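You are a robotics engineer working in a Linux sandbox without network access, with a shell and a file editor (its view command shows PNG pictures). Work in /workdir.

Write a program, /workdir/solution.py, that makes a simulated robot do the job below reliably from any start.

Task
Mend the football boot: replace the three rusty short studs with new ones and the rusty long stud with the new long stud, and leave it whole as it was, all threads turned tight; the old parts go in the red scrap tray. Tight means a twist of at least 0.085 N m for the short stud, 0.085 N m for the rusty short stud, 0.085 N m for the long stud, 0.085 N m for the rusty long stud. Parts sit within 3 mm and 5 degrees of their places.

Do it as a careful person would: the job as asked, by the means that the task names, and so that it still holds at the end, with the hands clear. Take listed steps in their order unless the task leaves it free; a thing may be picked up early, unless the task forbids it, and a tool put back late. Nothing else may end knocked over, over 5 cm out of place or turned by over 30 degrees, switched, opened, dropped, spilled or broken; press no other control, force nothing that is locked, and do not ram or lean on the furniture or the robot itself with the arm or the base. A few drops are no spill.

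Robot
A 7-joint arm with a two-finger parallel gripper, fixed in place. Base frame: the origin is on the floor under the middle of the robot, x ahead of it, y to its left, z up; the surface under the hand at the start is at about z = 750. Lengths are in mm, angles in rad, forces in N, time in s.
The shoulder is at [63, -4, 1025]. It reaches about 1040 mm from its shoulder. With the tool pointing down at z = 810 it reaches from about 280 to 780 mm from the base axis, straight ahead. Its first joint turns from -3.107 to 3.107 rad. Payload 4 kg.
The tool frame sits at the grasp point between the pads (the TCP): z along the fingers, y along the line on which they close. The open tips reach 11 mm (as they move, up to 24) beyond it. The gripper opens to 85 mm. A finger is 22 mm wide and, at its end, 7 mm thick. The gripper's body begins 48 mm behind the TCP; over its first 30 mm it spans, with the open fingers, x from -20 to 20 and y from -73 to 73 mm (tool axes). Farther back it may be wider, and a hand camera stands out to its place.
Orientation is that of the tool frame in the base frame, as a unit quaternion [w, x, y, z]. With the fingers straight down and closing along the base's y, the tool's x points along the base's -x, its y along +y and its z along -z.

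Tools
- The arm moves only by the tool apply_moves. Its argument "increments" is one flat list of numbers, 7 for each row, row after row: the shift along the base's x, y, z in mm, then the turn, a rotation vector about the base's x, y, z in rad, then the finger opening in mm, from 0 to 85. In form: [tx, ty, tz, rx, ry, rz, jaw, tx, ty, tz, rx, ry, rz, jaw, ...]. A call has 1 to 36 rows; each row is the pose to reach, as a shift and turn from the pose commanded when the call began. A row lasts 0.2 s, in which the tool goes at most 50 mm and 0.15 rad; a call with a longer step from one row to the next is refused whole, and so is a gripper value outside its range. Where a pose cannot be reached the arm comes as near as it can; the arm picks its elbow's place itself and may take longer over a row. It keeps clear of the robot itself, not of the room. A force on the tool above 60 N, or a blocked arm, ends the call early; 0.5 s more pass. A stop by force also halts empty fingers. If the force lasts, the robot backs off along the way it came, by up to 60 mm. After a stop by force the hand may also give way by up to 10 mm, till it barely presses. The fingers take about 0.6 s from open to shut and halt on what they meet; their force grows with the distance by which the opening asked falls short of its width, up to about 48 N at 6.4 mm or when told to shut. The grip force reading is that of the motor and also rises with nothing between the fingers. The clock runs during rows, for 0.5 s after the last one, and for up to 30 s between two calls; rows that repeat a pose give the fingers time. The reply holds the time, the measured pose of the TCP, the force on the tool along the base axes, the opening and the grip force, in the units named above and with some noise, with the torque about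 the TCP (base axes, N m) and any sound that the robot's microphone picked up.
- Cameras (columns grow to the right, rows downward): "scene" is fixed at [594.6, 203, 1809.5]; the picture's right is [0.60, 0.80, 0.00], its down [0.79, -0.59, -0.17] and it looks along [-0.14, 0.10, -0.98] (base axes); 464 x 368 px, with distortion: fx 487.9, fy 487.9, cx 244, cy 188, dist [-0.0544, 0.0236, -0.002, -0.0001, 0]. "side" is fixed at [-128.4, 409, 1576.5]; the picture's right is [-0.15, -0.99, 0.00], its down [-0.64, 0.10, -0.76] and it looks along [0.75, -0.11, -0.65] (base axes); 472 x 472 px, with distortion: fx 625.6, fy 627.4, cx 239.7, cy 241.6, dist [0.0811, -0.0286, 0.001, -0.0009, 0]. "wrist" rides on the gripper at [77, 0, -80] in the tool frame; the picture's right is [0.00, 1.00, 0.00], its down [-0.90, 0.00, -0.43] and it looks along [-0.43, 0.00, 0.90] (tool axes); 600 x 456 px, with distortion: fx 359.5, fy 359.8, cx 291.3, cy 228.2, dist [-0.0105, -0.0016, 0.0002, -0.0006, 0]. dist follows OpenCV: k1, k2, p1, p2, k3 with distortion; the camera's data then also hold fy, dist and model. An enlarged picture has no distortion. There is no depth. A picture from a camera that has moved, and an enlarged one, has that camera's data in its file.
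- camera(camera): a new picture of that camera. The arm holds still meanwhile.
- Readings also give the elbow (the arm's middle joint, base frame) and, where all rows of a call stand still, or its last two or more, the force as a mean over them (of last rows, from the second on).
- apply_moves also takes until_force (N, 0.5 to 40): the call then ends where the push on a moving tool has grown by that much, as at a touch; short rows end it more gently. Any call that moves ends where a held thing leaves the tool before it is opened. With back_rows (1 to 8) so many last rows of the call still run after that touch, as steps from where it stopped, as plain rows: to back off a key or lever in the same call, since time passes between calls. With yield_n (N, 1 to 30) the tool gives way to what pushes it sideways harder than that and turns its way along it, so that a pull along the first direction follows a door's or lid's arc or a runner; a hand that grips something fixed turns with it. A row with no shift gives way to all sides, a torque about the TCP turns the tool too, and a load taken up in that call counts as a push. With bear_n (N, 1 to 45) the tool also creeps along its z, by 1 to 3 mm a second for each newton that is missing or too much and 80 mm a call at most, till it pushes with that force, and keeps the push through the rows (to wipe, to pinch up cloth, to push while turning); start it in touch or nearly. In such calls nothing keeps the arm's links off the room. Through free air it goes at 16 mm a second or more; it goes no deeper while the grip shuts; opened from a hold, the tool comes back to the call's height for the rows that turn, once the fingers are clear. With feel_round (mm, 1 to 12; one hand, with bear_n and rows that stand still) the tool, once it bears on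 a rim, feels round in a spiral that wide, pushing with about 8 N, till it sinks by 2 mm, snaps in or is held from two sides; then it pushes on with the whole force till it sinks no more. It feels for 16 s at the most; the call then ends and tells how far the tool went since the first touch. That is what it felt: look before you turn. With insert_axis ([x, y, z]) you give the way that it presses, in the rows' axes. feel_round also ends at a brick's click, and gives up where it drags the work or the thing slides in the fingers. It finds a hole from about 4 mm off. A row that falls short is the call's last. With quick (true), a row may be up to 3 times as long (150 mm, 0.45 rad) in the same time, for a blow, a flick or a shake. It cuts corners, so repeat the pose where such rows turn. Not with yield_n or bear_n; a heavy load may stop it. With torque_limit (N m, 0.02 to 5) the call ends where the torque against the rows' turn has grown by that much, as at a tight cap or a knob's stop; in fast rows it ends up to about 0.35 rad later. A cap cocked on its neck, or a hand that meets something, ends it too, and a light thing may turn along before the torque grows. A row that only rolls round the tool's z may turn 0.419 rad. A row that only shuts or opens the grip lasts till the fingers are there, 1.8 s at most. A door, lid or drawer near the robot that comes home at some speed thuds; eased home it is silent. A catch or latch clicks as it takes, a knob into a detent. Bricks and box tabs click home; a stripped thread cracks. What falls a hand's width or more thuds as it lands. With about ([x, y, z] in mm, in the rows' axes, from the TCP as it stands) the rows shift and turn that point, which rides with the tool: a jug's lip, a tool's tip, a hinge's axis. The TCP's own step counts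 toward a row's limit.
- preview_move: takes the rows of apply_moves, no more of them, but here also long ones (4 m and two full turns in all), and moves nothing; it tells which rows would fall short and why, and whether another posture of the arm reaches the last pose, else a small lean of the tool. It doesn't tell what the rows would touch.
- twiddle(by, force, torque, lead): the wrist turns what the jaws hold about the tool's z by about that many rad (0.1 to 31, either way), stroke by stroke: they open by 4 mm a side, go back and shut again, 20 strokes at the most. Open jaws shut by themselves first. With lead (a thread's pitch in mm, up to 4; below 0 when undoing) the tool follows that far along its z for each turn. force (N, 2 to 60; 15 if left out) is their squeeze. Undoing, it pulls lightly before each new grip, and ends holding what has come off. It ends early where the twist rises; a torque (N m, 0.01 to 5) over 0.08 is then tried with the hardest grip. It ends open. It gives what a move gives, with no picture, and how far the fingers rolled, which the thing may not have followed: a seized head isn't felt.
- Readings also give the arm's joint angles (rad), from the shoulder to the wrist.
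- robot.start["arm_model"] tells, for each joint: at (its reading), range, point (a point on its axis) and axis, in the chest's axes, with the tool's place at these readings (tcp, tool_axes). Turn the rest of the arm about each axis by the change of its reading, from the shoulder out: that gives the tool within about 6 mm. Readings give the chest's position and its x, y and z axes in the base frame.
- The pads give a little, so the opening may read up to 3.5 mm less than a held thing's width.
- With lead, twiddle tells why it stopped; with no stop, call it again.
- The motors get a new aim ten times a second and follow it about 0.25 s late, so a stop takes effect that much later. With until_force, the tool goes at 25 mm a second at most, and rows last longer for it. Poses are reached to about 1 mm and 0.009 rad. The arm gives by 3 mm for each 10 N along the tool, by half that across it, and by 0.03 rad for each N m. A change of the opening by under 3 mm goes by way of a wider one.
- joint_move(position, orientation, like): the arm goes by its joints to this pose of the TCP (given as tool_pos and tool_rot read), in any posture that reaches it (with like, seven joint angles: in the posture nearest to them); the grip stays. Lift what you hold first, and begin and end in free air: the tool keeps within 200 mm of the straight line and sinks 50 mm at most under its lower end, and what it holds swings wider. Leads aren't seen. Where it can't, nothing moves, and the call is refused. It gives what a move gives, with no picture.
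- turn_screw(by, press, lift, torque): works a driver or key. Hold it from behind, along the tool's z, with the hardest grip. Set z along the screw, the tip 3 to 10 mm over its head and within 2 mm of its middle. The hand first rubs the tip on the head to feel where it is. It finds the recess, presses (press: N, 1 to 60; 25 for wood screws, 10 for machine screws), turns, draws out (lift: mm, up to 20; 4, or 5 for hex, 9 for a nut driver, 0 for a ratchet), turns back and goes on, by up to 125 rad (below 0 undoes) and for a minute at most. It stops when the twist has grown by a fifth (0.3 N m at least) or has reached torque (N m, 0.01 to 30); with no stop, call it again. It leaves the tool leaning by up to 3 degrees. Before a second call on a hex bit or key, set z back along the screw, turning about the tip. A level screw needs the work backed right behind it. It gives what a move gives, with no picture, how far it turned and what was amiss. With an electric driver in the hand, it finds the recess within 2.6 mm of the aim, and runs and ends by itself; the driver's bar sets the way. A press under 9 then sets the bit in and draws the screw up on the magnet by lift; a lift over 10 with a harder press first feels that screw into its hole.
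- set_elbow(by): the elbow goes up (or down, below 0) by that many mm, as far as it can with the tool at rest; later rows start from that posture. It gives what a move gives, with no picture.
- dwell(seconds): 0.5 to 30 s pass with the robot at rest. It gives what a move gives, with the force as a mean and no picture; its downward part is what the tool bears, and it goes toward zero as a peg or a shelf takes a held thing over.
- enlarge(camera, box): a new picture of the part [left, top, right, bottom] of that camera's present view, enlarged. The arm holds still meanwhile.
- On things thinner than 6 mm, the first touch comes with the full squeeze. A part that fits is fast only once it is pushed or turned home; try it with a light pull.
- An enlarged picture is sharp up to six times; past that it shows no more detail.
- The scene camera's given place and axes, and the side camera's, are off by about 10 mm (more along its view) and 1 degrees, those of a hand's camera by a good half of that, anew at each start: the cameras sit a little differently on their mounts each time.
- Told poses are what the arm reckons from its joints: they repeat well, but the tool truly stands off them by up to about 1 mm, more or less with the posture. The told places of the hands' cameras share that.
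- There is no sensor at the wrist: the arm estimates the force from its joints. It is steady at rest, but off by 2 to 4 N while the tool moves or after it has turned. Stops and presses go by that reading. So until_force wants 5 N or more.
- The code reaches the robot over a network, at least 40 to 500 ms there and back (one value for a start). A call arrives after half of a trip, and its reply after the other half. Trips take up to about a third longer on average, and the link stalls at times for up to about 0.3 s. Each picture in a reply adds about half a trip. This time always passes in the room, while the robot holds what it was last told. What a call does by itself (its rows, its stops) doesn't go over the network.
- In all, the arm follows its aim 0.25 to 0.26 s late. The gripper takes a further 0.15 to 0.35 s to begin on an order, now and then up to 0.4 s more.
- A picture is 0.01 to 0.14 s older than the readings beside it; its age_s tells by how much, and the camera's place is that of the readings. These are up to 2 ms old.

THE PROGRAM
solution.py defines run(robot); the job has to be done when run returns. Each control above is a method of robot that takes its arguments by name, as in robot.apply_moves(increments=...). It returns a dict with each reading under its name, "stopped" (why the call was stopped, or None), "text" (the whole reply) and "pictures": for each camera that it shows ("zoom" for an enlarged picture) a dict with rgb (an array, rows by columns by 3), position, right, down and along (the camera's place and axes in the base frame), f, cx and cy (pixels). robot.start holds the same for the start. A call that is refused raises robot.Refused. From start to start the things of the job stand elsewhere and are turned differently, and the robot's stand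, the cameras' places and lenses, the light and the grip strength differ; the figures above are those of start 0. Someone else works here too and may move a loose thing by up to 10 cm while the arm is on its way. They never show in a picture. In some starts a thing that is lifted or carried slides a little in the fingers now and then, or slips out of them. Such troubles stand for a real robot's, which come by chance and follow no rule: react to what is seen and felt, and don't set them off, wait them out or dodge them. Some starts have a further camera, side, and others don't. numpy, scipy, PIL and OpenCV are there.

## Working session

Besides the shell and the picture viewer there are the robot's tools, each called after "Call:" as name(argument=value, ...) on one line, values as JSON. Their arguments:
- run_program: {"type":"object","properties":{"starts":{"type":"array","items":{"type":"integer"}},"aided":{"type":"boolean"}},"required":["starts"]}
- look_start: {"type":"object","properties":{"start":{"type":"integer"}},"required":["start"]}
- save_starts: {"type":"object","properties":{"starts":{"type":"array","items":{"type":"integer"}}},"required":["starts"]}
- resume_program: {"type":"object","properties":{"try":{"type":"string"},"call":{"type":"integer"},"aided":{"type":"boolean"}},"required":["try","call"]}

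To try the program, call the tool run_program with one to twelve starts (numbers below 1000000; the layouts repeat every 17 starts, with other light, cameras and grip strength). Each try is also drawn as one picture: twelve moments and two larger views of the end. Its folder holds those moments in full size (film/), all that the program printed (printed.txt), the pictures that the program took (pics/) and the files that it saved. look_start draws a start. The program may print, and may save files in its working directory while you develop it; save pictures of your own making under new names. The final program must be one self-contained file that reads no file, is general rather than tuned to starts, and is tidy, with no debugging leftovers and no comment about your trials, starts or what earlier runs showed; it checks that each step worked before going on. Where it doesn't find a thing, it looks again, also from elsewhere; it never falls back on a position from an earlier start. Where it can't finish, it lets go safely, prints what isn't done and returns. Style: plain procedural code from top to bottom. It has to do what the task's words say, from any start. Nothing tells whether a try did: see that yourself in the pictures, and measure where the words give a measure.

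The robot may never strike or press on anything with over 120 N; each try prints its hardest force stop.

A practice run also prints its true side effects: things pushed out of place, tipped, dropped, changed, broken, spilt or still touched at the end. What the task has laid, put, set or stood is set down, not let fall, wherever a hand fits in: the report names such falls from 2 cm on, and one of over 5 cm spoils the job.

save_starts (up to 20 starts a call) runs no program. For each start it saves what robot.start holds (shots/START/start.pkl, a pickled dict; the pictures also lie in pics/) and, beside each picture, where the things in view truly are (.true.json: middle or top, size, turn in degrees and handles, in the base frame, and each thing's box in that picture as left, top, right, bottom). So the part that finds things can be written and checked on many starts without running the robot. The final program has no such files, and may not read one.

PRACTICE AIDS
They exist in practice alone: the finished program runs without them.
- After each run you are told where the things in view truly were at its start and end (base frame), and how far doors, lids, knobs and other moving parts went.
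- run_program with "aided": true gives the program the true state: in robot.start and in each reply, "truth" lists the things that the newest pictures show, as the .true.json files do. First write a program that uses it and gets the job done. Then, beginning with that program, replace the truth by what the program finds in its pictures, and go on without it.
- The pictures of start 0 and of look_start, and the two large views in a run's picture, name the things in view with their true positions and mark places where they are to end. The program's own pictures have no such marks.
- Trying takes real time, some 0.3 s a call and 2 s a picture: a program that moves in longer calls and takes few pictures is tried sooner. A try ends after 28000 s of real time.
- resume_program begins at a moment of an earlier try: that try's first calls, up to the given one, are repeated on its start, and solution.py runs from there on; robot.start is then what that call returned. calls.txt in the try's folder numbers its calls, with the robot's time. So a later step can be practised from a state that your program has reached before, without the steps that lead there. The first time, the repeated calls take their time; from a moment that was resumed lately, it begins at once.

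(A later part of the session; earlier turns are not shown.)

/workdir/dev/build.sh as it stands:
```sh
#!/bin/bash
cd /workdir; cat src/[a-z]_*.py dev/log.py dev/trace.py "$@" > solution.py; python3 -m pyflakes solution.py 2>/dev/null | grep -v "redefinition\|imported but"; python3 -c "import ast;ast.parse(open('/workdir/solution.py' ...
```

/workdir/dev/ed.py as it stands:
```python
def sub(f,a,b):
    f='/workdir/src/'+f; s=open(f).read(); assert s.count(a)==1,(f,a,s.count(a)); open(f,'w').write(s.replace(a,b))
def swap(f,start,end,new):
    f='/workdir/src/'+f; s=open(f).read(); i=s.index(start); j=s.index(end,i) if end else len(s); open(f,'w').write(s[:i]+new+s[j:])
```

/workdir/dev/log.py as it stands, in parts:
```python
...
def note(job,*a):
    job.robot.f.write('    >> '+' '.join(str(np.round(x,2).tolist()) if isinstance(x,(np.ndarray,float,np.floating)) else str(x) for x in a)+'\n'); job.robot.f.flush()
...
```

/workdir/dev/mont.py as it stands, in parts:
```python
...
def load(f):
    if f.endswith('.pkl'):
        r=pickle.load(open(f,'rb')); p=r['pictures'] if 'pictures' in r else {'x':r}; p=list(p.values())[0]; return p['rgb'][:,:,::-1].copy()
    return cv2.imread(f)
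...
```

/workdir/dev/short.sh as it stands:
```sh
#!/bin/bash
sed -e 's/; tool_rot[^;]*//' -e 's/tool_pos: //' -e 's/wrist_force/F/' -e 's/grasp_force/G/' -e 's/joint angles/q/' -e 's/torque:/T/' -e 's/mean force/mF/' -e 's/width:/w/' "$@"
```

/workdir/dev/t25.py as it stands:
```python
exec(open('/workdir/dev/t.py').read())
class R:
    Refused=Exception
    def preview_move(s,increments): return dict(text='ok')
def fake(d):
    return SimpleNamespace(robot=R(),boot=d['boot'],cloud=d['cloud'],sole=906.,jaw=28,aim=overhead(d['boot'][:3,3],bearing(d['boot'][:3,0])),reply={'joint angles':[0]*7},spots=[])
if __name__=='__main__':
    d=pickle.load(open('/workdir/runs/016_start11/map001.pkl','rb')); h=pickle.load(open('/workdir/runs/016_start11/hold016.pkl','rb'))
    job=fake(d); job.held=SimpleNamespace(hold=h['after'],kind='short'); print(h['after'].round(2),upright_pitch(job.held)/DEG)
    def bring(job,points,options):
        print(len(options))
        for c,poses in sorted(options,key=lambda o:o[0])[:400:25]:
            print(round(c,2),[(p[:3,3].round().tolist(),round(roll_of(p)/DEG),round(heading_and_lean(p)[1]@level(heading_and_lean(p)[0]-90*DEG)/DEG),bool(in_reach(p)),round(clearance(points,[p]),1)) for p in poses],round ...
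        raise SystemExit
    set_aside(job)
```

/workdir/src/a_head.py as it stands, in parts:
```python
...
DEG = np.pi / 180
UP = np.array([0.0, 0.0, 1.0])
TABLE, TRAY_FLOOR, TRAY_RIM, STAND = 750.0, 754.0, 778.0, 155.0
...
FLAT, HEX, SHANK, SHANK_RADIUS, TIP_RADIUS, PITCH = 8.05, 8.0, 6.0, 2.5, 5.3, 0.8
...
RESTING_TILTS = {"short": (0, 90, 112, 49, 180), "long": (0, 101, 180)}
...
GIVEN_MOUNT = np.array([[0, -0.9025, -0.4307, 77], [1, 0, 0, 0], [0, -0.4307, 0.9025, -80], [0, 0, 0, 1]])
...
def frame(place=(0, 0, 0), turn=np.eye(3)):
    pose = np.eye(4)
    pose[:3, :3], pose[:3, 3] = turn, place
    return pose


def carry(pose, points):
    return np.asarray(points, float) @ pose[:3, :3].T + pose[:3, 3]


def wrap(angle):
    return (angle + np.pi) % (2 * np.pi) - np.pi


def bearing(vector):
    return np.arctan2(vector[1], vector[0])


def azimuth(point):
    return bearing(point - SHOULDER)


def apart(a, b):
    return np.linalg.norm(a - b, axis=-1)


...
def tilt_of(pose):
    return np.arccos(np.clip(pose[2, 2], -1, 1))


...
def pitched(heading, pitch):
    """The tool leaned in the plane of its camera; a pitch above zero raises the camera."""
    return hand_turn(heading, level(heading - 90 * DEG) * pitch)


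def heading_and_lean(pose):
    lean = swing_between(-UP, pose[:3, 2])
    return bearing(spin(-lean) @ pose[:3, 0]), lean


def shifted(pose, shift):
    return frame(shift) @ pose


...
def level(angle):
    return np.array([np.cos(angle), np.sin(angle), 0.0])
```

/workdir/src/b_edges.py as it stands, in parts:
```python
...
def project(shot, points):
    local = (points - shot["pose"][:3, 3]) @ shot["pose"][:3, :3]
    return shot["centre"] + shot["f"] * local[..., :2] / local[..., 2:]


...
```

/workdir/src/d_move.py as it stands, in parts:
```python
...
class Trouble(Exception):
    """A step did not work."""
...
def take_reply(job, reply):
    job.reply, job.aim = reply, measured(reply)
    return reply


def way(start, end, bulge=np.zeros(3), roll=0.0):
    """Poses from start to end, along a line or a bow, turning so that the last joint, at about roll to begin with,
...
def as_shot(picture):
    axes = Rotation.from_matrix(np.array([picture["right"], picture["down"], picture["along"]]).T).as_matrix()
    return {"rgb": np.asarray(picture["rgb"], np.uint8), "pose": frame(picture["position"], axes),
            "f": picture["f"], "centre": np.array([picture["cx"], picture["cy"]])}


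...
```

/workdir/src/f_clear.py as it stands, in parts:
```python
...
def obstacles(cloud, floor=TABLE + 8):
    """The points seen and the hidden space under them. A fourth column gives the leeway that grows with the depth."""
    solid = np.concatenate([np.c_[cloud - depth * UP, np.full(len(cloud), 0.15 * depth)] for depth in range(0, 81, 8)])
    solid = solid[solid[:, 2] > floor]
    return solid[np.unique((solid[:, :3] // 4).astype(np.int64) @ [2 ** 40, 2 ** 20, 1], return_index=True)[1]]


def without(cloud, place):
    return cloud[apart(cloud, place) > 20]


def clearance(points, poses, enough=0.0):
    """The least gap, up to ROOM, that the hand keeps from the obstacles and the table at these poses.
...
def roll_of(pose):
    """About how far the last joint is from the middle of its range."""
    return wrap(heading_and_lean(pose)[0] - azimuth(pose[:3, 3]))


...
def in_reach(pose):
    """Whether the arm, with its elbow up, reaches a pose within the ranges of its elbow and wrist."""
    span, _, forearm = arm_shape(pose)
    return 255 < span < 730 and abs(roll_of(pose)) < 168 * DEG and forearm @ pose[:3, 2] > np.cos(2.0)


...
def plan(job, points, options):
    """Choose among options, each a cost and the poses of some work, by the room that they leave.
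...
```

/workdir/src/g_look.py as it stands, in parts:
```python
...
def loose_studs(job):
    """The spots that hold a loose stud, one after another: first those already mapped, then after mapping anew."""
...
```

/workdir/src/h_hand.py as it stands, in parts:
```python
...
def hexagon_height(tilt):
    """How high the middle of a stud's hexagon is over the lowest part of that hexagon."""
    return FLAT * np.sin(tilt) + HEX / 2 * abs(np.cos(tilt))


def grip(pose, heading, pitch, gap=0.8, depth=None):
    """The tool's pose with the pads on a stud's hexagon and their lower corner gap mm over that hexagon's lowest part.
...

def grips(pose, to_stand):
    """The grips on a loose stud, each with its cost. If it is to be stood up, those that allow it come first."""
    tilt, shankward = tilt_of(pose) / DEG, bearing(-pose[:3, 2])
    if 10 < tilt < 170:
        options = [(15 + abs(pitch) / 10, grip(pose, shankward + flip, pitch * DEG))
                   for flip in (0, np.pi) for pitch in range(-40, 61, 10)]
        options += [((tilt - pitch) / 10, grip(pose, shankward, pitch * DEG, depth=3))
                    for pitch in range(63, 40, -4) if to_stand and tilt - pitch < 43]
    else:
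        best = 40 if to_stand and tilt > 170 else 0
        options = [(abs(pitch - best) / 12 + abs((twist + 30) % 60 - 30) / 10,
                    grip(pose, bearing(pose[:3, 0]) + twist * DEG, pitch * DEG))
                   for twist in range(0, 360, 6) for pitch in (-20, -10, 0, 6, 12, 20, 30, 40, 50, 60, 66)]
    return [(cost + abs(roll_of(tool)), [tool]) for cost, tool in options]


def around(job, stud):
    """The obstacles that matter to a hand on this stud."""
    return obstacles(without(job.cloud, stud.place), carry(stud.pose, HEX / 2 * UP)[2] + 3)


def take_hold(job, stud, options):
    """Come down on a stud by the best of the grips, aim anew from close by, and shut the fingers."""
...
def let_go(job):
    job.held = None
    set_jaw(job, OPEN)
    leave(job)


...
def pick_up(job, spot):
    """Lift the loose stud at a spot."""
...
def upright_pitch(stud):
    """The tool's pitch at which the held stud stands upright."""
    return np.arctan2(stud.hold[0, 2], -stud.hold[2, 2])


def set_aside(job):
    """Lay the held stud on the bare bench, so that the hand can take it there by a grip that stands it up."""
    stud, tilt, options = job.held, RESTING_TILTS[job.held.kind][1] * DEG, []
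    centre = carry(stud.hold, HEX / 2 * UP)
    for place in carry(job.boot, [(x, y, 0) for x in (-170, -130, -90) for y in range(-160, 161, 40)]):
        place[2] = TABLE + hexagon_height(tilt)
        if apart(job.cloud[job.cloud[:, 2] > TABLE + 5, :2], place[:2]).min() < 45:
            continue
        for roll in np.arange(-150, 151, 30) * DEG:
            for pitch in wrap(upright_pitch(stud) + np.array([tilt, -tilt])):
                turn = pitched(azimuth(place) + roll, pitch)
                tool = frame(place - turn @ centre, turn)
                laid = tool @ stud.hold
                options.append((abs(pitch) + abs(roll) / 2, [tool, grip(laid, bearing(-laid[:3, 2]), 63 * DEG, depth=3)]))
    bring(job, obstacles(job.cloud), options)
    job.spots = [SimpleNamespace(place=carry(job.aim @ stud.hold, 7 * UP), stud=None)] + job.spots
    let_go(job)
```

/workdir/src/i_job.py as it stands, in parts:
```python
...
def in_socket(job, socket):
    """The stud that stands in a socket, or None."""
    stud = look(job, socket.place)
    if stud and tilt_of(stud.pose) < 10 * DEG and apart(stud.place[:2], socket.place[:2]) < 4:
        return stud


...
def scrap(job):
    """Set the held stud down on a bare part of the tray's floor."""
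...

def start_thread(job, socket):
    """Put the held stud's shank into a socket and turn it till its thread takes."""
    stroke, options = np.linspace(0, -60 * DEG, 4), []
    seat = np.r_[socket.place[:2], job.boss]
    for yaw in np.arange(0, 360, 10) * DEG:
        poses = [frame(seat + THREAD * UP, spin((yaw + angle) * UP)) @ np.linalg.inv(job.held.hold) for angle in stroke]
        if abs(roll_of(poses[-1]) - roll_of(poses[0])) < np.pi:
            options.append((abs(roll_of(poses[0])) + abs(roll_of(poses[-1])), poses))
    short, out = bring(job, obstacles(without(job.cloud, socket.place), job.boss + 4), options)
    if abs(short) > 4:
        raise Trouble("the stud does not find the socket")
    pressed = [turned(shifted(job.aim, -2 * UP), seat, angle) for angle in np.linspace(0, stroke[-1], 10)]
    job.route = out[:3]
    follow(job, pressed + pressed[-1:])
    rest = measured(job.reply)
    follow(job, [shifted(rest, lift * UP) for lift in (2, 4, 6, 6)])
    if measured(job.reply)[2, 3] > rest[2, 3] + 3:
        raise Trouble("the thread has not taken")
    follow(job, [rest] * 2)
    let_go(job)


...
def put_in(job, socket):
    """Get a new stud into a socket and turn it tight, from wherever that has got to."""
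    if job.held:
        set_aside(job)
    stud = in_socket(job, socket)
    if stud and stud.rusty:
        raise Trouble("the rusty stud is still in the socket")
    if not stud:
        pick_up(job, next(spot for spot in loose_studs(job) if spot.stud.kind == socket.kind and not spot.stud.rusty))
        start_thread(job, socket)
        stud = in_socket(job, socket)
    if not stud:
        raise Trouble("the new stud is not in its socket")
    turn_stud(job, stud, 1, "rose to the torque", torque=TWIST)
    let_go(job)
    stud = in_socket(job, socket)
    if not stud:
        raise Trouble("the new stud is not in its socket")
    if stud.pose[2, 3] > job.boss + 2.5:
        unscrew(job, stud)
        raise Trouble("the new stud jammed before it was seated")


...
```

```bash
cd /workdir && cat > /tmp/e.py <<'E'
import sys; sys.path.insert(0,'/workdir/dev')
from ed import *
swap('h_hand.py','def grips(','def around(','''def grips(pose, to_stand):
    """The grips on a loose stud, each with its cost. If it is to be stood up, those that allow it come first."""
    tilt, shankward = tilt_of(pose) / DEG, bearing(-pose[:3, 2])
    if 10 < tilt < 170:
        options = [(15 + abs(pitch) / 4, grip(pose, shankward + flip, pitch * DEG))
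                   for flip in (0, np.pi) for pitch in range(-40, 61, 10)]
        options += [((tilt - pitch) / 10, grip(pose, shankward, pitch * DEG, depth=2))
                    for pitch in range(63, 40, -4) if to_stand and tilt - pitch < 40]
    else:
        best = 60 if to_stand and tilt > 170 else 0
        options = [(abs(pitch - best) / 12 + abs((twist + 30) % 60 - 30) / 10,
                    grip(pose, bearing(pose[:3, 0]) + twist * DEG, pitch * DEG))
                   for twist in range(0, 360, 6) for pitch in (-20, -10, 0, 6, 12, 20, 30, 40, 50, 60, 66)]
    return [(cost + abs(roll_of(tool)), [tool]) for cost, tool in options]


''')
swap('h_hand.py','def set_aside(',None,'''def set_aside(job):
    """Lay the held stud on the bare bench, if possible so that the hand can take it by a grip that stands it up."""
    stud, tilt, options = job.held, RESTING_TILTS[job.held.kind][1] * DEG, []
    centre, points = carry(stud.hold, HEX / 2 * UP), obstacles(job.cloud)
    for place in carry(job.boot, [(x, y, 0) for x in (-170, -130, -90) for y in range(-160, 161, 40)]):
        place[2] = TABLE + hexagon_height(tilt)
        if apart(points[:, :2], place[:2]).min() < 45:
            continue
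        for roll in np.arange(-150, 151, 30) * DEG:
            pitch = min(wrap(upright_pitch(stud) + np.array([tilt, -tilt])), key=abs)
            turn = pitched(azimuth(place) + roll, pitch)
            tool = frame(place - turn @ centre, turn)
            laid = tool @ stud.hold
            regrip = grip(laid, bearing(-laid[:3, 2]), 63 * DEG, depth=2)
            blocked = not in_reach(regrip) or clearance(points, [regrip]) < 3
            options.append((20 * blocked + abs(roll) / 2 + abs(roll_of(regrip)), [tool]))
    bring(job, points, options)
    job.spots = [SimpleNamespace(place=carry(job.aim @ stud.hold, 7 * UP), stud=None)] + job.spots
    let_go(job)
''')
sub('i_job.py','''def start_thread(job, socket):''','''def fetch(job, kind):
    """Take a new stud so that the hand can stand it upright, laying it down anew if it lies awkwardly."""
    for _ in range(3):
        pick_up(job, next(spot for spot in loose_studs(job) if spot.stud.kind == kind and not spot.stud.rusty))
        if -42 * DEG < upright_pitch(job.held) < 70 * DEG:
            return
        set_aside(job)
    raise Trouble("the new stud cannot be stood up")


def start_thread(job, socket):''')
sub('i_job.py','''        pick_up(job, next(spot for spot in loose_studs(job) if spot.stud.kind == socket.kind and not spot.stud.rusty))
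        start_thread''','''        fetch(job, socket.kind)
        start_thread''')
E
python3 /tmp/e.py
cat > dev/t27.py <<'E'
exec(open('/workdir/dev/t25.py').read().split("if __name__")[0])
import time
d=pickle.load(open('/workdir/runs/016_start11/map001.pkl','rb')); h=pickle.load(open('/workdir/runs/016_start11/hold016.pkl','rb'))
c=pickle.load(open('/workdir/runs/016_start11/close015.pkl','rb'))
def desc(p):
    hh,l=heading_and_lean(p); return '%s roll %.0f pitch %.0f'%(p[:3,3].round().tolist(),roll_of(p)/DEG,l@level(hh-90*DEG)/DEG)
job=fake(d); job.reply['joint angles']=[0]*7
class Done(Exception): pass
def bring(job,points,options):
    t=time.time(); r=plan(job,points,options); job.r=r[0]; print('   bring',desc(r[0][-1]),'gap %.1f'%clearance(points,r[0]),'%.1fs'%(time.time()-t)); raise Done
def chain(kind,pose):
    stud=SimpleNamespace(pose=pose,kind=kind,place=carry(pose,7*UP))
    for i in range(3):
        t=time.time(); pts=around(job,stud); r,_=plan(job,pts,grips(stud.pose,True)); stud.hold=np.linalg.inv(r[-1])@stud.pose; job.held=stud
        print('   pick',desc(r[-1]),'gap %.1f'%clearance(pts,r),'U %.0f'%(upright_pitch(stud)/DEG),'%.1fs'%(time.time()-t))
        if -42*DEG<upright_pitch(stud)<70*DEG: break
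        try: set_aside(job)
        except Done: stud.pose=job.r[-1]@stud.hold; stud.place=carry(stud.pose,7*UP)
    job.boss=913.
    for xy in [(701,-88),(655,-88),(707,-36),(656,94)]:
        try: start_thread(job,SimpleNamespace(place=np.array([*xy,920.])))
        except Done: pass
        except Trouble as e: print('   NO',xy,e)
job.cloud=without(job.cloud,carry(c['after'],7*UP))
chain('short',c['after'])
for kind,tilt,yaw,xy in [('long',101,0,(560,0)),('long',101,90,(590,-40)),('long',101,180,(590,-40)),('short',180,0,(590,-40)),('short',49,180,(590,-40)),('short',90,200,(590,60)),('short',90,20,(750,0))]:
    print(kind,tilt,yaw,xy)
    turn=Rotation.from_euler('ZYZ',[yaw,tilt,30],degrees=True).as_matrix()
    z=TABLE+hexagon_height(tilt*DEG) if tilt<170 else TABLE+12
    try: chain(kind,frame(np.array([*xy,z])-4*turn[:,2],turn))
    except Trouble as e: print('   FAIL',e)
E
python3 dev/t27.py
```

```text
   pick [592.0, 135.0, 776.0] roll 158 pitch -10 gap 7.6 U -122 0.2s
   bring [546.0, -154.0, 773.0] roll -29 pitch -32 gap 12.0 0.2s
   pick [529.0, -135.0, 774.0] roll -31 pitch 55 gap 12.0 U -35 0.1s
   bring [701.0, -104.0, 938.0] roll -81 pitch -35 gap 12.0 0.0s
   bring [655.0, -104.0, 938.0] roll -80 pitch -35 gap 12.0 0.0s
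   bring [695.0, -26.0, 938.0] roll 142 pitch -35 gap 10.5 0.0s
   bring [640.0, 97.0, 938.0] roll 161 pitch -35 gap 12.0 0.0s
long 101 0 (560, 0)
   pick [556.0, -0.0, 778.0] roll 0 pitch 20 gap 10.8 U 121 0.1s
   bring [544.0, 176.0, 778.0] roll -150 pitch 20 gap 12.0 0.2s
   pick [529.0, 159.0, 772.0] roll 31 pitch 63 gap 7.1 U -38 0.1s
   bring [701.0, -104.0, 938.0] roll -81 pitch -38 gap 12.0 0.0s
   bring [655.0, -104.0, 938.0] roll -80 pitch -38 gap 12.0 0.1s
   bring [694.0, -25.0, 938.0] roll 142 pitch -38 gap 8.5 0.0s
   bring [640.0, 97.0, 938.0] roll 161 pitch -38 gap 12.0 0.1s
long 101 90 (590, -40)
   FAIL the hand finds no room
long 101 180 (590, -40)
   pick [582.0, -40.0, 777.0] roll 4 pitch 40 gap 12.0 U -61 0.1s
   bring [572.0, -145.0, 777.0] roll 0 pitch 40 gap 12.0 0.1s
   pick [577.0, -146.0, 777.0] roll 0 pitch 10 gap 12.0 U -91 0.1s
   bring [577.0, -146.0, 777.0] roll 0 pitch 10 gap 12.0 0.2s
   pick [577.0, -146.0, 777.0] roll 0 pitch 10 gap 12.0 U -91 0.1s
   bring [577.0, -146.0, 777.0] roll 0 pitch 10 gap 12.0 0.2s
   NO (701, -88) the hand finds no room
   bring [652.0, -106.0, 921.0] roll -90 pitch -91 gap 12.0 0.0s
   NO (707, -36) the hand finds no room
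   bring [638.0, 97.0, 921.0] roll 160 pitch -91 gap 12.0 0.0s
short 180 0 (590, -40)
   pick [579.0, -34.0, 781.0] roll -26 pitch 60 gap 12.0 U -120 0.2s
   bring [552.0, -161.0, 771.0] roll -29 pitch -30 gap 12.0 0.2s
   pick [529.0, -135.0, 774.0] roll -31 pitch 55 gap 12.0 U -35 0.1s
   bring [701.0, -104.0, 938.0] roll -81 pitch -35 gap 12.0 0.0s
   bring [655.0, -104.0, 938.0] roll -80 pitch -35 gap 12.0 0.0s
   bring [695.0, -26.0, 938.0] roll 142 pitch -35 gap 10.5 0.0s
   bring [640.0, 97.0, 938.0] roll 161 pitch -35 gap 12.0 0.0s
short 49 180 (590, -40)
   pick [573.0, -40.0, 774.0] roll 4 pitch 55 gap 12.0 U 6 0.1s
   bring [701.0, -88.0, 944.0] roll 28 pitch 6 gap 12.0 0.1s
   bring [655.0, -88.0, 944.0] roll 28 pitch 6 gap 12.0 0.1s
   bring [707.0, -36.0, 944.0] roll 33 pitch 6 gap 12.0 0.0s
   bring [656.0, 94.0, 944.0] roll 21 pitch 6 gap 12.0 0.1s
short 90 200 (590, 60)
   pick [575.0, 54.0, 774.0] roll 14 pitch 55 gap 12.0 U -35 0.1s
   bring [701.0, -104.0, 938.0] roll -81 pitch -35 gap 12.0 0.0s
   bring [655.0, -104.0, 938.0] roll -80 pitch -35 gap 12.0 0.0s
   bring [695.0, -26.0, 938.0] roll 142 pitch -35 gap 10.5 0.0s
   bring [640.0, 97.0, 938.0] roll 161 pitch -35 gap 12.0 0.0s
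short 90 20 (750, 0)
   FAIL the hand finds no room
```

```bash
cd /workdir && cat > /tmp/e.py <<'E'
import sys; sys.path.insert(0,'/workdir/dev')
from ed import *
sub('h_hand.py','''            blocked = not in_reach(regrip) or clearance(points, [regrip]) < 3
''','''            descent = way(regrip, shifted(regrip, 210 * UP)) + [regrip]
            blocked = not all(map(in_reach, descent)) or clearance(points, descent) < 6
''')
E
python3 /tmp/e.py; python3 dev/t27.py | grep -v "bring \[\(6[3-9]\|70\)"
cat > dev/t28.py <<'E'
exec(open('/workdir/dev/t25.py').read().split("if __name__")[0])
import time,glob
for f in sorted(glob.glob('/workdir/runs/016_start14/*')): print(f.split('/')[-1],end=' ')
E
python3 dev/t28.py; grep '>>' runs/016_start14/log.txt | cut -c1-200 | sed -n 8,16p; grep -n "enlarge" runs/016_start14/log.txt | sed -n 38,48p | cut -c1-200; ls runs/016_start14/pics | sed -n 40,60p
```

```text
   pick [592.0, 135.0, 776.0] roll 158 pitch -10 gap 7.6 U -122 0.1s
   bring [546.0, -154.0, 773.0] roll -29 pitch -32 gap 12.0 0.2s
   pick [529.0, -135.0, 774.0] roll -31 pitch 55 gap 12.0 U -35 0.1s
long 101 0 (560, 0)
   pick [556.0, -0.0, 778.0] roll 0 pitch 20 gap 10.8 U 121 0.1s
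   bring [544.0, 176.0, 778.0] roll -150 pitch 20 gap 12.0 0.2s
   pick [529.0, 159.0, 772.0] roll 31 pitch 63 gap 7.1 U -38 0.1s
long 101 90 (590, -40)
   FAIL the hand finds no room
long 101 180 (590, -40)
   pick [582.0, -40.0, 777.0] roll 4 pitch 40 gap 12.0 U -61 0.1s
   bring [572.0, -149.0, 777.0] roll 30 pitch 40 gap 12.0 0.2s
   pick [562.0, -152.0, 772.0] roll 31 pitch 63 gap 7.1 U -38 0.2s
short 180 0 (590, -40)
   pick [579.0, -34.0, 781.0] roll -26 pitch 60 gap 12.0 U -120 0.2s
   bring [552.0, -161.0, 771.0] roll -29 pitch -30 gap 12.0 0.2s
   pick [529.0, -135.0, 774.0] roll -31 pitch 55 gap 12.0 U -35 0.1s
short 49 180 (590, -40)
   pick [573.0, -40.0, 774.0] roll 4 pitch 55 gap 12.0 U 6 0.1s
short 90 200 (590, 60)
   pick [575.0, 54.0, 774.0] roll 14 pitch 55 gap 12.0 U -35 0.1s
short 90 20 (750, 0)
   FAIL the hand finds no room
calls.txt close017.pkl close023.pkl close027.pkl close030.pkl close042.pkl close046.pkl close049.pkl film film.png hold018.pkl hold019.pkl hold024.pkl hold025.pkl hold031.pkl hold032.pkl hold043.pkl hold044.pkl hold050.pkl id002.pkl id003.pkl id004.pkl id005.pkl id006.pkl id007.pkl id008.pkl id010.pkl id011.pkl id012.pkl id013.pkl id014.pkl id015.pkl id016.pkl id020.pkl id021.pkl id022.pkl id026.pkl id028.pkl id029.pkl id033.pkl id034.pkl id035.pkl id036.pkl id037.pkl id038.pkl id039.pkl id040.pkl id041.pkl id045.pkl id047.pkl id048.pkl log.txt map001.pkl map009.pkl map051.pkl map052.pkl map053.pkl map054.pkl map055.pkl map056.pkl map057.pkl map058.pkl map059.pkl map060.pkl map061.pkl map062.pkl pics printed.txt solution.py     >> identify id008 [656.52, 93.38, 921.81] short True 0.57 0.27 [656.73, 93.37, 922.0] tilt 180.0 TRUTH rusty long stud err [0.7, -0.6, -5.0] yaw 0.0(-150) tilt 0(180) cpu 2.05
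    >> TROUBLE ('the four rusty studs are not all in sight',)
    >> survey sole 905.56 tray [657.01, -169.89, 778.0] on sole 6 spots [[546.0, 51.0, 765.0], [719.0, 222.0, 781.0], [661.0, 213.0, 779.0], [697.0, 183.0, 779.0], [633.0, 163.0, 768.0], [617.0, -181.
    >> identify id010 [649.6, -35.73, 922.2] short False 0.7 -0.01 [649.3, -36.52, 913.74] tilt 0.0 TRUTH short stud err [0.3, -0.5, 0.7] yaw 0.0(30) tilt 0(0) cpu 0.33
    >> identify id011 [698.63, 93.72, 925.16] short False 0.54 -0.01 [699.73, 93.62, 913.53] tilt 0.0 TRUTH long stud err [0.7, -0.4, -3.5] yaw 0.0(30) tilt 0(0) cpu 2.0
    >> identify id012 [655.26, -87.54, 920.38] short True 0.65 0.28 [655.2, -88.35, 913.87] tilt 0.0 TRUTH rusty short stud err [0.2, -0.3, 0.9] yaw 0.0(30) tilt 0(0) cpu 0.38
    >> identify id013 [706.15, -35.86, 920.04] short True 0.66 0.28 [707.09, -36.36, 913.85] tilt 0.0 TRUTH rusty short stud err [0.1, -0.4, 0.8] yaw 0.0(30) tilt 0(0) cpu 0.37
    >> identify id014 [700.83, -87.66, 920.44] short True 0.64 0.28 [701.14, -88.3, 913.45] tilt 0.0 TRUTH rusty short stud err [0.1, -0.3, 0.4] yaw 0.0(30) tilt 0(0) cpu 0.35
    >> identify id015 [656.7, 94.01, 921.95] long True 0.6 0.28 [656.78, 93.5, 913.24] tilt 0.0 TRUTH rusty long stud err [0.8, -0.5, -0.3] yaw 0.0(30) tilt 0(0) cpu 0.38
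90:#83 enlarge {'box': [198, 86, 363, 212]} | 3.59 times; it has an f, cx and cy of its own
99:#90 enlarge {'box': [90, 184, 447, 456]} | 1.66 times; it has an f, cx and cy of its own
102:#93 enlarge {'box': [121, 229, 416, 453]} | 2.01 times; it has an f, cx and cy of its own
105:#96 enlarge {'box': [153, 253, 384, 429]} | 2.56 times; it has an f, cx and cy of its own
108:#99 enlarge {'box': [0, 0, 600, 456]} | 0.98 times; it has an f, cx and cy of its own
110:#101 enlarge {'box': [0, 0, 600, 456]} | 0.98 times; it has an f, cx and cy of its own
112:#103 enlarge {'box': [0, 0, 600, 456]} | 0.98 times; it has an f, cx and cy of its own
114:#105 enlarge {'box': [0, 0, 600, 456]} | 0.98 times; it has an f, cx and cy of its own
116:#107 enlarge {'box': [0, 0, 600, 456]} | 0.98 times; it has an f, cx and cy of its own
118:#109 enlarge {'box': [0, 0, 600, 456]} | 0.98 times; it has an f, cx and cy of its own
120:#111 enlarge {'box': [0, 0, 600, 456]} | 0.98 times; it has an f, cx and cy of its own
045_zoom.png
047_zoom.json
047_zoom.png
049_zoom.json
049_zoom.png
052_zoom.json
052_zoom.png
054_zoom.json
054_zoom.png
056_zoom.json
056_zoom.png
059_zoom.json
059_zoom.png
061_zoom.json
061_zoom.png
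063_zoom.json
063_zoom.png
068_zoom.json
068_zoom.png
070_zoom.json
070_zoom.png
```

```bash
cd /workdir && n=$(grep -n "no room" runs/016_start14/log.txt | head -1 | cut -d: -f1); sed -n "$((n-4)),$((n))p" runs/016_start14/log.txt | dev/short.sh | cut -c1-260; cat runs/016_start14/printed.txt | uniq -c | head
```

```text
    >> hold050 [0.27, 0.0, 27.29] -> [0.27, 0.0, 27.29] pitch -0.08 -> -0.08 best 0.43 TRUTH rusty short stud err [0.3, -0.3, 0.3] yaw -111.0(-81) tilt 0(0)
#486 apply_moves {'increments': 20, 'last': [-62.26, -47.2, 47.98, 0.18, -0.14, -2.33, 0.0]} | t: 1732.1 ; [639.1, -135.8, 1023.8] ; F: [-0.9, 0.0, -0.1] ; T [-0.07, -0.16, -0.16] ; w 16.0 ; G: 46.4 ; q: [-0.251, 0.581, -0.04, 1.143, 0.031, 1.244, 0.654]
#487 apply_moves {'increments': 7, 'last': [-18.68, -14.16, -13.3, 0.12, -0.08, -0.69, 0.0]} | t: 1734.2 ; [620.7, -149.4, 1010.6] ; F: [-1.1, 0.2, -0.5] ; T [-0.04, -0.3, -0.05] ; w 16.0 ; G: 45.8 ; q: [-0.194, 0.51, 0.115, 1.321, -0.068, 1.084, 0.051]
#488 enlarge {'box': [0, 0, 600, 456]} | 0.98 times; it has an f, cx and cy of its own
    >> TROUBLE ('the hand finds no room',)
      1 get ready: the four rusty studs are not all in sight
      7 take out: the hand finds no room
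      1 Not done for the short stud's socket at [701. -88. 920.]: its rusty stud is not in the tray.
      7 set aside: the hand finds no room
      1 Not done: there is no place to put the held stud, so the work ends here.
```

```bash
cd /workdir && ls runs/016_start14/pics | grep -E "^48[6-9]"; cat > dev/t28.py <<'E'
exec(open('/workdir/dev/t25.py').read().split("if __name__")[0])
import time,glob,json
d=pickle.load(open('/workdir/runs/016_start14/map009.pkl','rb')); h=pickle.load(open('/workdir/runs/016_start14/hold050.pkl','rb'))
f=sys.argv[1]
pic=json.load(open('/workdir/runs/016_start14/pics/%s_zoom.json'%f)); pic['rgb']=cv2.imread('/workdir/runs/016_start14/pics/%s_zoom.png'%f)[:,:,::-1]
def desc(p):
    hh,l=heading_and_lean(p); return '%s roll %.0f pitch %.0f'%(p[:3,3].round().tolist(),roll_of(p)/DEG,l@level(hh-90*DEG)/DEG)
job=fake(d); job.white=d['white']; job.tray=d['tray']; job.reply['width']=16
job.held=SimpleNamespace(hold=h['after'],kind='short')
def travel(job,p): print('view',desc(p))
def photo(job):
    s=as_shot(pic); s['pose']=s['pose']@np.linalg.inv(GIVEN_MOUNT)@d['mount']; return s
def bring(job,points,options):
    t=time.time(); r=plan(job,points,options); print(len(options),'bring',desc(r[0][-1]),'far',r[0][0][:3,3].round(),'gap %.1f'%clearance(points,r[0]),'%.1fs'%(time.time()-t)); 
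    im=pic['rgb'][:,:,::-1].copy(); u=project(photo(job),carry(r[0][-1]@job.held.hold,4*UP)); cv2.circle(im,tuple(u.astype(int)),6,(0,255,0),1); cv2.imwrite('/workdir/my/tray14.png',im); raise SystemExit
scrap(job)
E
python3 dev/t28.py $(ls runs/016_start14/pics | grep -E "^48[6-9].*png" | head -1 | cut -d_ -f1)
```

```text
Traceback (most recent call last):
  File "/workdir/dev/t28.py", line 4, in <module>
    f=sys.argv[1]
      ~~~~~~~~^^^
IndexError: list index out of range
```

```bash
cd /workdir && ls runs/016_start14/pics | wc -l; ls runs/016_start14/pics | grep png | tail -50 | tr '\n' ' '; grep -n -B3 "plan \[6[0-9][0-9].[0-9]*, -[12]" runs/016_start14/log.txt | cut -c1-160 | head -30
```

```text
792
894_zoom.png 896_zoom.png 898_zoom.png 900_zoom.png 902_zoom.png 904_zoom.png 906_zoom.png 908_zoom.png 910_zoom.png 912_zoom.png 914_zoom.png 916_zoom.png 918_zoom.png 920_zoom.png 925_zoom.png 927_zoom.png 929_zoom.png 931_zoom.png 933_zoom.png 935_zoom.png 937_zoom.png 939_zoom.png 941_zoom.png 943_zoom.png 945_zoom.png 947_zoom.png 949_zoom.png 951_zoom.png 953_zoom.png 955_zoom.png 957_zoom.png 959_zoom.png 961_zoom.png 963_zoom.png 965_zoom.png 970_zoom.png 972_zoom.png 974_zoom.png 976_zoom.png 978_zoom.png 980_zoom.png 982_zoom.png 985_zoom.png 987_zoom.png 989_zoom.png 991_zoom.png 993_zoom.png 995_zoom.png 997_zoom.png 999_zoom.png 224-#204 apply_moves {'increments': 8, 'last': [-13.91, -17.03, 9.04, 0.14, -0.1, -0.82, 0.0]} | t: 483.9 ; tool_pos: [602.0, -154.5, 1010.6] ; wrist_force: [0.
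225-#205 enlarge {'box': [0, 0, 600, 456]} | 0.98 times; it has an f, cx and cy of its own
226-#206 preview_move {'increments': 11, 'last': [77.38, -29.05, -35.04, 0.48, 0.26, -1.55, 0.0]} | every row is in reach
227:    >> plan [679.38, -183.55, 787.09] roll -89.48 pitch -15.0 far [679.38, -183.55, 975.56] gap 10.26 cpu 1.58
--
377-#337 apply_moves {'increments': 8, 'last': [-22.44, -29.36, 9.04, 0.14, -0.1, -0.82, 0.0]} | t: 1092.6 ; tool_pos: [620.4, -150.2, 1010.8] ; wrist_force: [1
378-#338 enlarge {'box': [0, 0, 600, 456]} | 0.98 times; it has an f, cx and cy of its own
379-#339 preview_move {'increments': 10, 'last': [52.42, -37.71, -35.24, 0.01, -0.03, 1.04, 0.0]} | every row is in reach
380:    >> plan [689.44, -171.14, 786.17] roll 60.46 pitch 15.0 far [672.82, -187.91, 975.56] gap 4.55 cpu 1.13
```

```bash
cd /workdir && n=$(sed -n '1,/^#488 /p' runs/016_start14/log.txt | grep -c preview_move); echo $n; k=$((488-n)); ls runs/016_start14/pics | grep -E "^4[78][0-9].*png" | tr '\n' ' '; python3 dev/t28.py $k
```

```text
11Traceback (most recent call last):
  File "/workdir/dev/t28.py", line 5, in <module>
    pic=json.load(open('/workdir/runs/016_start14/pics/%s_zoom.json'%f)); pic['rgb']=cv2.imread('/workdir/runs/016_start14/pics/%s_zoom.png'%f)[:,:,::-1]
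                  ~~~~^^^^^^^^^^^^^^^^^^^^^^^^^^^^^^^^^^^^^^^^^^^^^^^^^
FileNotFoundError: [Errno 2] No such file or directory: '/workdir/runs/016_start14/pics/477_zoom.json'
```

```bash
cd /workdir && grep -n -A1 "twiddle" runs/016_start1/log.txt | dev/short.sh | cut -c1-330 | sed -n 1,44p; ls -la --time-style=full-iso runs/016_start*/log.txt runs/016_start1/solution.py runs/016_start1/map001.pkl
```

```text
101:#91 twiddle {'by': -6.283185307179586, 'force': 30, 'lead': -0.8} | t: 167.9 ; [291.3, -557.7, 940.5] ; F: [-0.1, 0.5, -2.6] ; mF: [-0.44, 0.48, -2.92] ; T [-0.09, 0.2, -0.19] ; w 24.8 ; G: 0.0 ; q: [-1.3, 0.803, -0.267, 1.014, 0.187, 1.344, 1.833] ; fingers rolled: -6.283 ; strokes: 4
102-#92 apply_moves {'increments': 2, 'last': [0.76, 1.42, -0.78, -0.0, 0.01, 0.0, 28.0]} | t: 169.1 ; [292.3, -555.9, 939.6] ; F: [0.2, 0.7, -3.0] ; T [-0.12, -0.01, -0.16] ; w 27.6 ; G: 0.0 ; q: [-1.293, 0.798, -0.262, 1.025, 0.194, 1.337, 1.826]
--
105:#95 twiddle {'by': -6.283185307179586, 'force': 30, 'lead': -0.8} | t: 209.3 ; [291.3, -557.3, 941.0] ; F: [0.5, 0.5, -3.9] ; mF: [0.86, 0.5, -3.88] ; T [-0.14, 0.22, -0.01] ; w 24.8 ; G: 0.0 ; q: [-1.281, 0.796, -0.218, 1.016, 0.15, 1.339, 1.861] ; fingers rolled: -6.283 ; strokes: 3
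106-#96 apply_moves {'increments': 2, 'last': [0.76, 1.02, -0.48, -0.0, 0.01, -0.0, 28.0]} | t: 211.1 ; [292.0, -556.7, 940.7] ; F: [0.4, 0.4, -3.0] ; T [-0.09, 0.13, -0.2] ; w 27.6 ; G: 0.0 ; q: [-1.272, 0.794, -0.215, 1.021, 0.155, 1.335, 1.855]
--
109:#99 twiddle {'by': -6.283185307179586, 'force': 30, 'lead': -0.8} | t: 250.8 ; [292.4, -556.8, 941.0] ; F: [-0.7, 0.3, -3.3] ; mF: [-0.5, 0.34, -3.9] ; T [0.01, -0.15, -0.16] ; w 24.8 ; G: 0.1 ; q: [-1.262, 0.799, -0.188, 1.007, 0.134, 1.351, 1.871] ; fingers rolled: -6.283 ; strokes: 3
110-#100 apply_moves {'increments': 2, 'last': [-0.34, 0.52, 0.32, -0.01, 0.0, -0.0, 28.0]} | t: 252.6 ; [292.4, -556.8, 940.9] ; F: [-0.5, 0.6, -3.1] ; T [-0.11, -0.11, -0.14] ; w 27.6 ; G: 0.0 ; q: [-1.262, 0.799, -0.188, 1.007, 0.134, 1.351, 1.871]
--
113:#103 twiddle {'by': -6.283185307179586, 'force': 30, 'lead': -0.8} | t: 292.9 ; [291.8, -557.0, 941.4] ; F: [0.0, -1.3, -5.3] ; mF: [-0.39, -1.34, -5.28] ; T [0.06, 0.17, -0.07] ; w 24.8 ; G: 0.1 ; q: [-1.253, 0.791, -0.171, 1.019, 0.126, 1.337, 1.874] ; fingers rolled: -6.283 ; strokes: 3
114-#104 apply_moves {'increments': 2, 'last': [0.26, 0.72, 0.72, 0.0, -0.0, 0.0, 28.0]} | t: 294.2 ; [292.8, -556.6, 942.5] ; F: [0.1, 0.6, -4.9] ; T [-0.12, 0.03, -0.15] ; w 27.6 ; G: 0.0 ; q: [-1.251, 0.789, -0.171, 1.018, 0.126, 1.34, 1.873]
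--
117:#107 twiddle {'by': -6.283185307179586, 'force': 30, 'lead': -0.8} | t: 334.6 ; [291.7, -557.1, 943.4] ; F: [0.3, 0.6, -3.4] ; mF: [0.1, 0.41, -3.08] ; T [-0.27, 0.14, -0.06] ; w 24.8 ; G: 0.1 ; q: [-1.257, 0.785, -0.166, 1.021, 0.115, 1.335, 1.883] ; fingers rolled: -6.283 ; strokes: 3
118-#108 apply_moves {'increments': 2, 'last': [0.36, 0.82, -0.48, 0.0, 0.01, 0.0, 28.0]} | t: 336.3 ; [291.8, -556.6, 942.6] ; F: [-0.3, -0.1, -4.4] ; T [-0.05, 0.17, -0.1] ; w 27.6 ; G: 0.1 ; q: [-1.253, 0.792, -0.166, 1.011, 0.115, 1.347, 1.883]
--
121:#111 twiddle {'by': -6.283185307179586, 'force': 30, 'lead': -0.8} | t: 376.6 ; [292.2, -556.9, 944.2] ; F: [1.3, -0.3, -4.4] ; mF: [0.8, -0.19, -4.88] ; T [-0.02, 0.2, -0.04] ; w 24.8 ; G: 0.1 ; q: [-1.253, 0.789, -0.161, 1.012, 0.11, 1.346, 1.885] ; fingers rolled: -6.283 ; strokes: 3
122-#112 apply_moves {'increments': 2, 'last': [-0.14, 0.62, -0.48, -0.0, 0.01, -0.0, 28.0]} | t: 378.4 ; [292.2, -556.8, 944.1] ; F: [1.1, 0.0, -4.3] ; T [-0.03, 0.14, -0.04] ; w 27.6 ; G: 0.1 ; q: [-1.253, 0.789, -0.161, 1.012, 0.11, 1.346, 1.885]
--
125:#115 twiddle {'by': -6.283185307179586, 'force': 30, 'lead': -0.8} | t: 401.2 ; [291.9, -557.5, 948.5] ; F: [1.1, 0.6, -2.0] ; T [-0.15, 0.11, -0.18] ; w 16.1 ; G: 52.0 ; q: [-1.346, 0.817, -0.391, 0.988, 0.281, 1.384, 2.838] ; fingers rolled: -4.189 ; strokes: 2 ; stopped: it has come off its thread and is still held
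126-#116 apply_moves {'increments': 4, 'last': [0.05, 1.09, 25.42, -0.0, 0.0, -0.0, 0.0]} | t: 402.8 ; [292.1, -556.5, 974.0] ; F: [-0.5, -1.3, 0.0] ; mF: [-0.34, -0.71, -0.21] ; T [0.14, 0.0, 0.06] ; w 16.1 ; G: 51.4 ; q: [-1.34, 0.801, -0.393, 0.934, 0.276, 1.45, 2.845]
--
209:#183 twiddle {'by': 6.283185307179586, 'force': 30, 'lead': 0.8, 'torque': 0.2} | t: 552.8 ; [291.8, -556.9, 938.6] ; F: [1.3, -2.3, 5.7] ; mF: [0.92, -2.45, 5.32] ; T [0.28, -0.09, 0.11] ; w 24.8 ; G: 0.1 ; q: [-0.904, 0.831, 0.627, 1.042, -0.449, 1.391, -1.881] ; fingers rolled: 6.283 ; strokes: 3
210-#184 apply_moves {'increments': 2, 'last': [-0.36, -0.03, 0.32, 0.0, -0.01, -0.0, 28.0]} | t: 554.0 ; [291.0, -557.1, 938.6] ; F: [1.8, -1.5, 4.8] ; T [0.18, 0.04, 0.0] ; w 27.6 ; G: 0.1 ; q: [-0.911, 0.831, 0.623, 1.04, -0.454, 1.395, -1.876]
--
213:#187 twiddle {'by': 6.283185307179586, 'force': 30, 'lead': 0.8, 'torque': 0.2} | t: 588.4 ; [292.5, -557.1, 938.8] ; F: [0.7, -2.7, 4.5] ; mF: [1.14, -2.47, 4.99] ; T [0.42, -0.12, -0.08] ; w 24.8 ; G: 0.1 ; q: [-0.892, 0.829, 0.651, 1.051, -0.469, 1.388, -1.868] ; fingers rolled: 6.283 ; strokes: 3
214-#188 apply_moves {'increments': 2, 'last': [-1.06, 0.17, 0.12, 0.01, 0.0, -0.0, 28.0]} | t: 590.1 ; [291.4, -556.6, 938.6] ; F: [0.3, -3.7, 5.0] ; T [0.59, -0.01, -0.07] ; w 27.6 ; G: 0.0 ; q: [-0.895, 0.834, 0.651, 1.042, -0.468, 1.398, -1.869]
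--
217:#191 twiddle {'by': 6.283185307179586, 'force': 30, 'lead': 0.8, 'torque': 0.2} | t: 624.6 ; [291.8, -556.8, 938.9] ; F: [0.5, -1.7, 7.1] ; mF: [0.39, -1.96, 6.32] ; T [0.14, -0.05, 0.07] ; w 24.8 ; G: 0.1 ; q: [-0.892, 0.831, 0.661, 1.052, -0.482, 1.391, -1.855] ; fingers rolled: 6.283 ; strokes: 3
218-#192 apply_moves {'increments': 2, 'last': [-0.36, -0.13, 0.02, 0.01, 0.0, -0.0, 28.0]} | t: 625.9 ; [291.3, -556.4, 938.9] ; F: [1.2, -2.3, 5.8] ; T [0.36, 0.15, -0.02] ; w 27.6 ; G: 0.1 ; q: [-0.894, 0.836, 0.661, 1.042, -0.48, 1.403, -1.857]
--
221:#195 twiddle {'by': 6.283185307179586, 'force': 30, 'lead': 0.8, 'torque': 0.2} | t: 661.5 ; [292.0, -556.8, 938.2] ; F: [0.9, -1.0, 3.6] ; mF: [0.98, -1.24, 3.99] ; T [0.17, -0.07, -0.03] ; w 24.8 ; G: 0.0 ; q: [-0.888, 0.833, 0.667, 1.056, -0.487, 1.388, -1.852] ; fingers rolled: 6.283 ; strokes: 3
222-#196 apply_moves {'increments': 2, 'last': [-0.56, -0.13, 0.72, 0.01, 0.0, -0.0, 28.0]} | t: 663.3 ; [292.0, -556.9, 939.1] ; F: [1.8, -1.9, 4.8] ; T [0.2, 0.09, 0.09] ; w 27.6 ; G: 0.1 ; q: [-0.892, 0.838, 0.667, 1.038, -0.485, 1.405, -1.857]
--
225:#199 twiddle {'by': 6.283185307179586, 'force': 30, 'lead': 0.8, 'torque': 0.2} | t: 698.4 ; [292.4, -557.2, 939.1] ; F: [-0.1, -2.7, 4.6] ; mF: [0.11, -3.29, 4.52] ; T [0.35, -0.21, 0.18] ; w 24.8 ; G: 0.0 ; q: [-0.894, 0.838, 0.665, 1.042, -0.489, 1.403, -1.855] ; fingers rolled: 6.283 ; strokes: 3
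226-#200 apply_moves {'increments': 2, 'last': [-0.96, 0.27, -0.18, 0.0, 0.01, 0.0, 28.0]} | t: 700.1 ; [292.3, -557.2, 938.9] ; F: [-0.2, -2.6, 4.4] ; T [0.37, -0.28, 0.14] ; w 27.6 ; G: 0.0 ; q: [-0.894, 0.838, 0.665, 1.042, -0.489, 1.403, -1.855]
--
229:#203 twiddle {'by': 6.283185307179586, 'force': 30, 'lead': 0.8, 'torque': 0.2} | t: 742.0 ; [291.9, -556.9, 939.2] ; F: [-0.9, -3.1, 0.8] ; mF: [-1.0, -2.92, 0.83] ; T [0.46, -0.02, -0.07] ; w 24.8 ; G: 0.0 ; q: [-1.084, 0.787, 0.218, 1.026, -0.162, 1.344, 0.009] ; fingers rolled: 5.219 ; strokes: 4 ; stopped: the twist at 
230-#204 apply_moves {'increments': 1, 'last': [0.0, 0.0, 0.0, 0.0, 0.0, 0.0, 28.0]} | t: 743.5 ; [291.8, -556.9, 939.2] ; F: [-1.1, -2.5, 1.1] ; mF: [-0.92, -2.8, 0.76] ; T [0.43, -0.04, -0.12] ; w 27.6 ; G: 0.2 ; q: [-1.084, 0.787, 0.218, 1.026, -0.162, 1.344, 0.009]
--
254:#224 twiddle {'by': -6.283185307179586, 'force': 30, 'lead': -0.8} | t: 807.6 ; [332.7, -524.7, 941.0] ; F: [0.0, 2.9, -3.0] ; mF: [-0.38, 2.74, -2.42] ; T [-0.45, 0.14, -0.02] ; w 24.8 ; G: 0.0 ; q: [-1.19, 0.761, -0.209, 1.082, 0.15, 1.306, 1.772] ; fingers rolled: -6.283 ; strokes: 4
255-#225 apply_moves {'increments': 2, 'last': [0.3, 0.75, -1.28, 0.01, 0.0, 0.0, 28.0]} | t: 808.9 ; [333.4, -523.5, 939.8] ; F: [-1.2, 3.3, -2.3] ; T [-0.47, -0.11, 0.07] ; w 27.6 ; G: 0.0 ; q: [-1.187, 0.766, -0.208, 1.077, 0.152, 1.314, 1.77]
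--
258:#228 twiddle {'by': -6.283185307179586, 'force': 30, 'lead': -0.8} | t: 848.6 ; [333.0, -524.3, 941.7] ; F: [-1.5, 2.5, -2.1] ; mF: [-1.25, 2.61, -2.37] ; T [-0.43, -0.1, -0.24] ; w 24.8 ; G: 0.1 ; q: [-1.19, 0.759, -0.19, 1.082, 0.119, 1.306, 1.791] ; fingers rolled: -6.283 ; strokes: 3
259-#229 apply_moves {'increments': 2, 'last': [-0.0, 0.35, -1.18, -0.0, 0.01, 0.0, 28.0]} | t: 850.4 ; [332.8, -524.3, 940.5] ; F: [-1.7, 2.7, -2.2] ; T [-0.45, -0.13, -0.06] ; w 27.6 ; G: 0.0 ; q: [-1.182, 0.766, -0.185, 1.072, 0.126, 1.318, 1.785]
-rw-r--r-- 1 agent agent 187595 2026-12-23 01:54:41.502760046 +0000 runs/016_start1/log.txt
-rw-r--r-- 1 agent agent 139826 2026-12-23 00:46:48.028857473 +0000 runs/016_start1/map001.pkl
-rw-r--r-- 1 agent agent  55444 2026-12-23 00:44:22.584000276 +0000 runs/016_start1/solution.py
-rw-r--r-- 1 agent agent 177248 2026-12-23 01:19:54.301287498 +0000 runs/016_start11/log.txt
-rw-r--r-- 1 agent agent 145508 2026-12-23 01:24:24.216965333 +0000 runs/016_start12/log.txt
-rw-r--r-- 1 agent agent 244281 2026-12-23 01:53:22.881993072 +0000 runs/016_start14/log.txt
-rw-r--r-- 1 agent agent 313825 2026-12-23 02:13:51.090199132 +0000 runs/016_start3/log.txt
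-rw-r--r-- 1 agent agent 282862 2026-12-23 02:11:27.367222248 +0000 runs/016_start6/log.txt
-rw-r--r-- 1 agent agent 198440 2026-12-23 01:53:28.021744391 +0000 runs/016_start7/log.txt
-rw-r--r-- 1 agent agent 151696 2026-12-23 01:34:50.002651045 +0000 runs/016_start9/log.txt
```

```bash
cd /workdir && cat > dev/x4.py <<'E'


_park=park
def park(job):
    note(job,'JOB DONE, tightness checks follow')
    good=[s for s in job.sockets if not s.rusty]; new=[s for s in job.sockets if s.rusty]
    for socket,sign,torque in [(s,1,0.1) for s in good]+[(new[job.robot.n%4],-1,0.12)]:
        try:
            stud=in_socket(job,socket)
            poses=[grip(stud.pose,h,0,job.boss+2.5-stud.pose[2,3]) for h in bearing(stud.pose[:3,0])+np.arange(6)*60*DEG]
            take_hold(job,stud,[(5*abs(roll_of(p)),[p]) for p in poses]); job.held=None
            r=take_reply(job,job.robot.twiddle(by=sign*1.0,force=30,lead=sign*PITCH,torque=torque))
            note(job,'TIGHT',socket.kind,socket.rusty,sign,r['text'][r['text'].find('fingers rolled'):].replace('\n',' ; ')[:200])
            let_go(job); in_socket(job,socket)
        except Exception as e: note(job,'check failed',repr(e)); let_go(job)
    _park(job)
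E
dev/build.sh dev/x4.py
```

```text
(no output)
```

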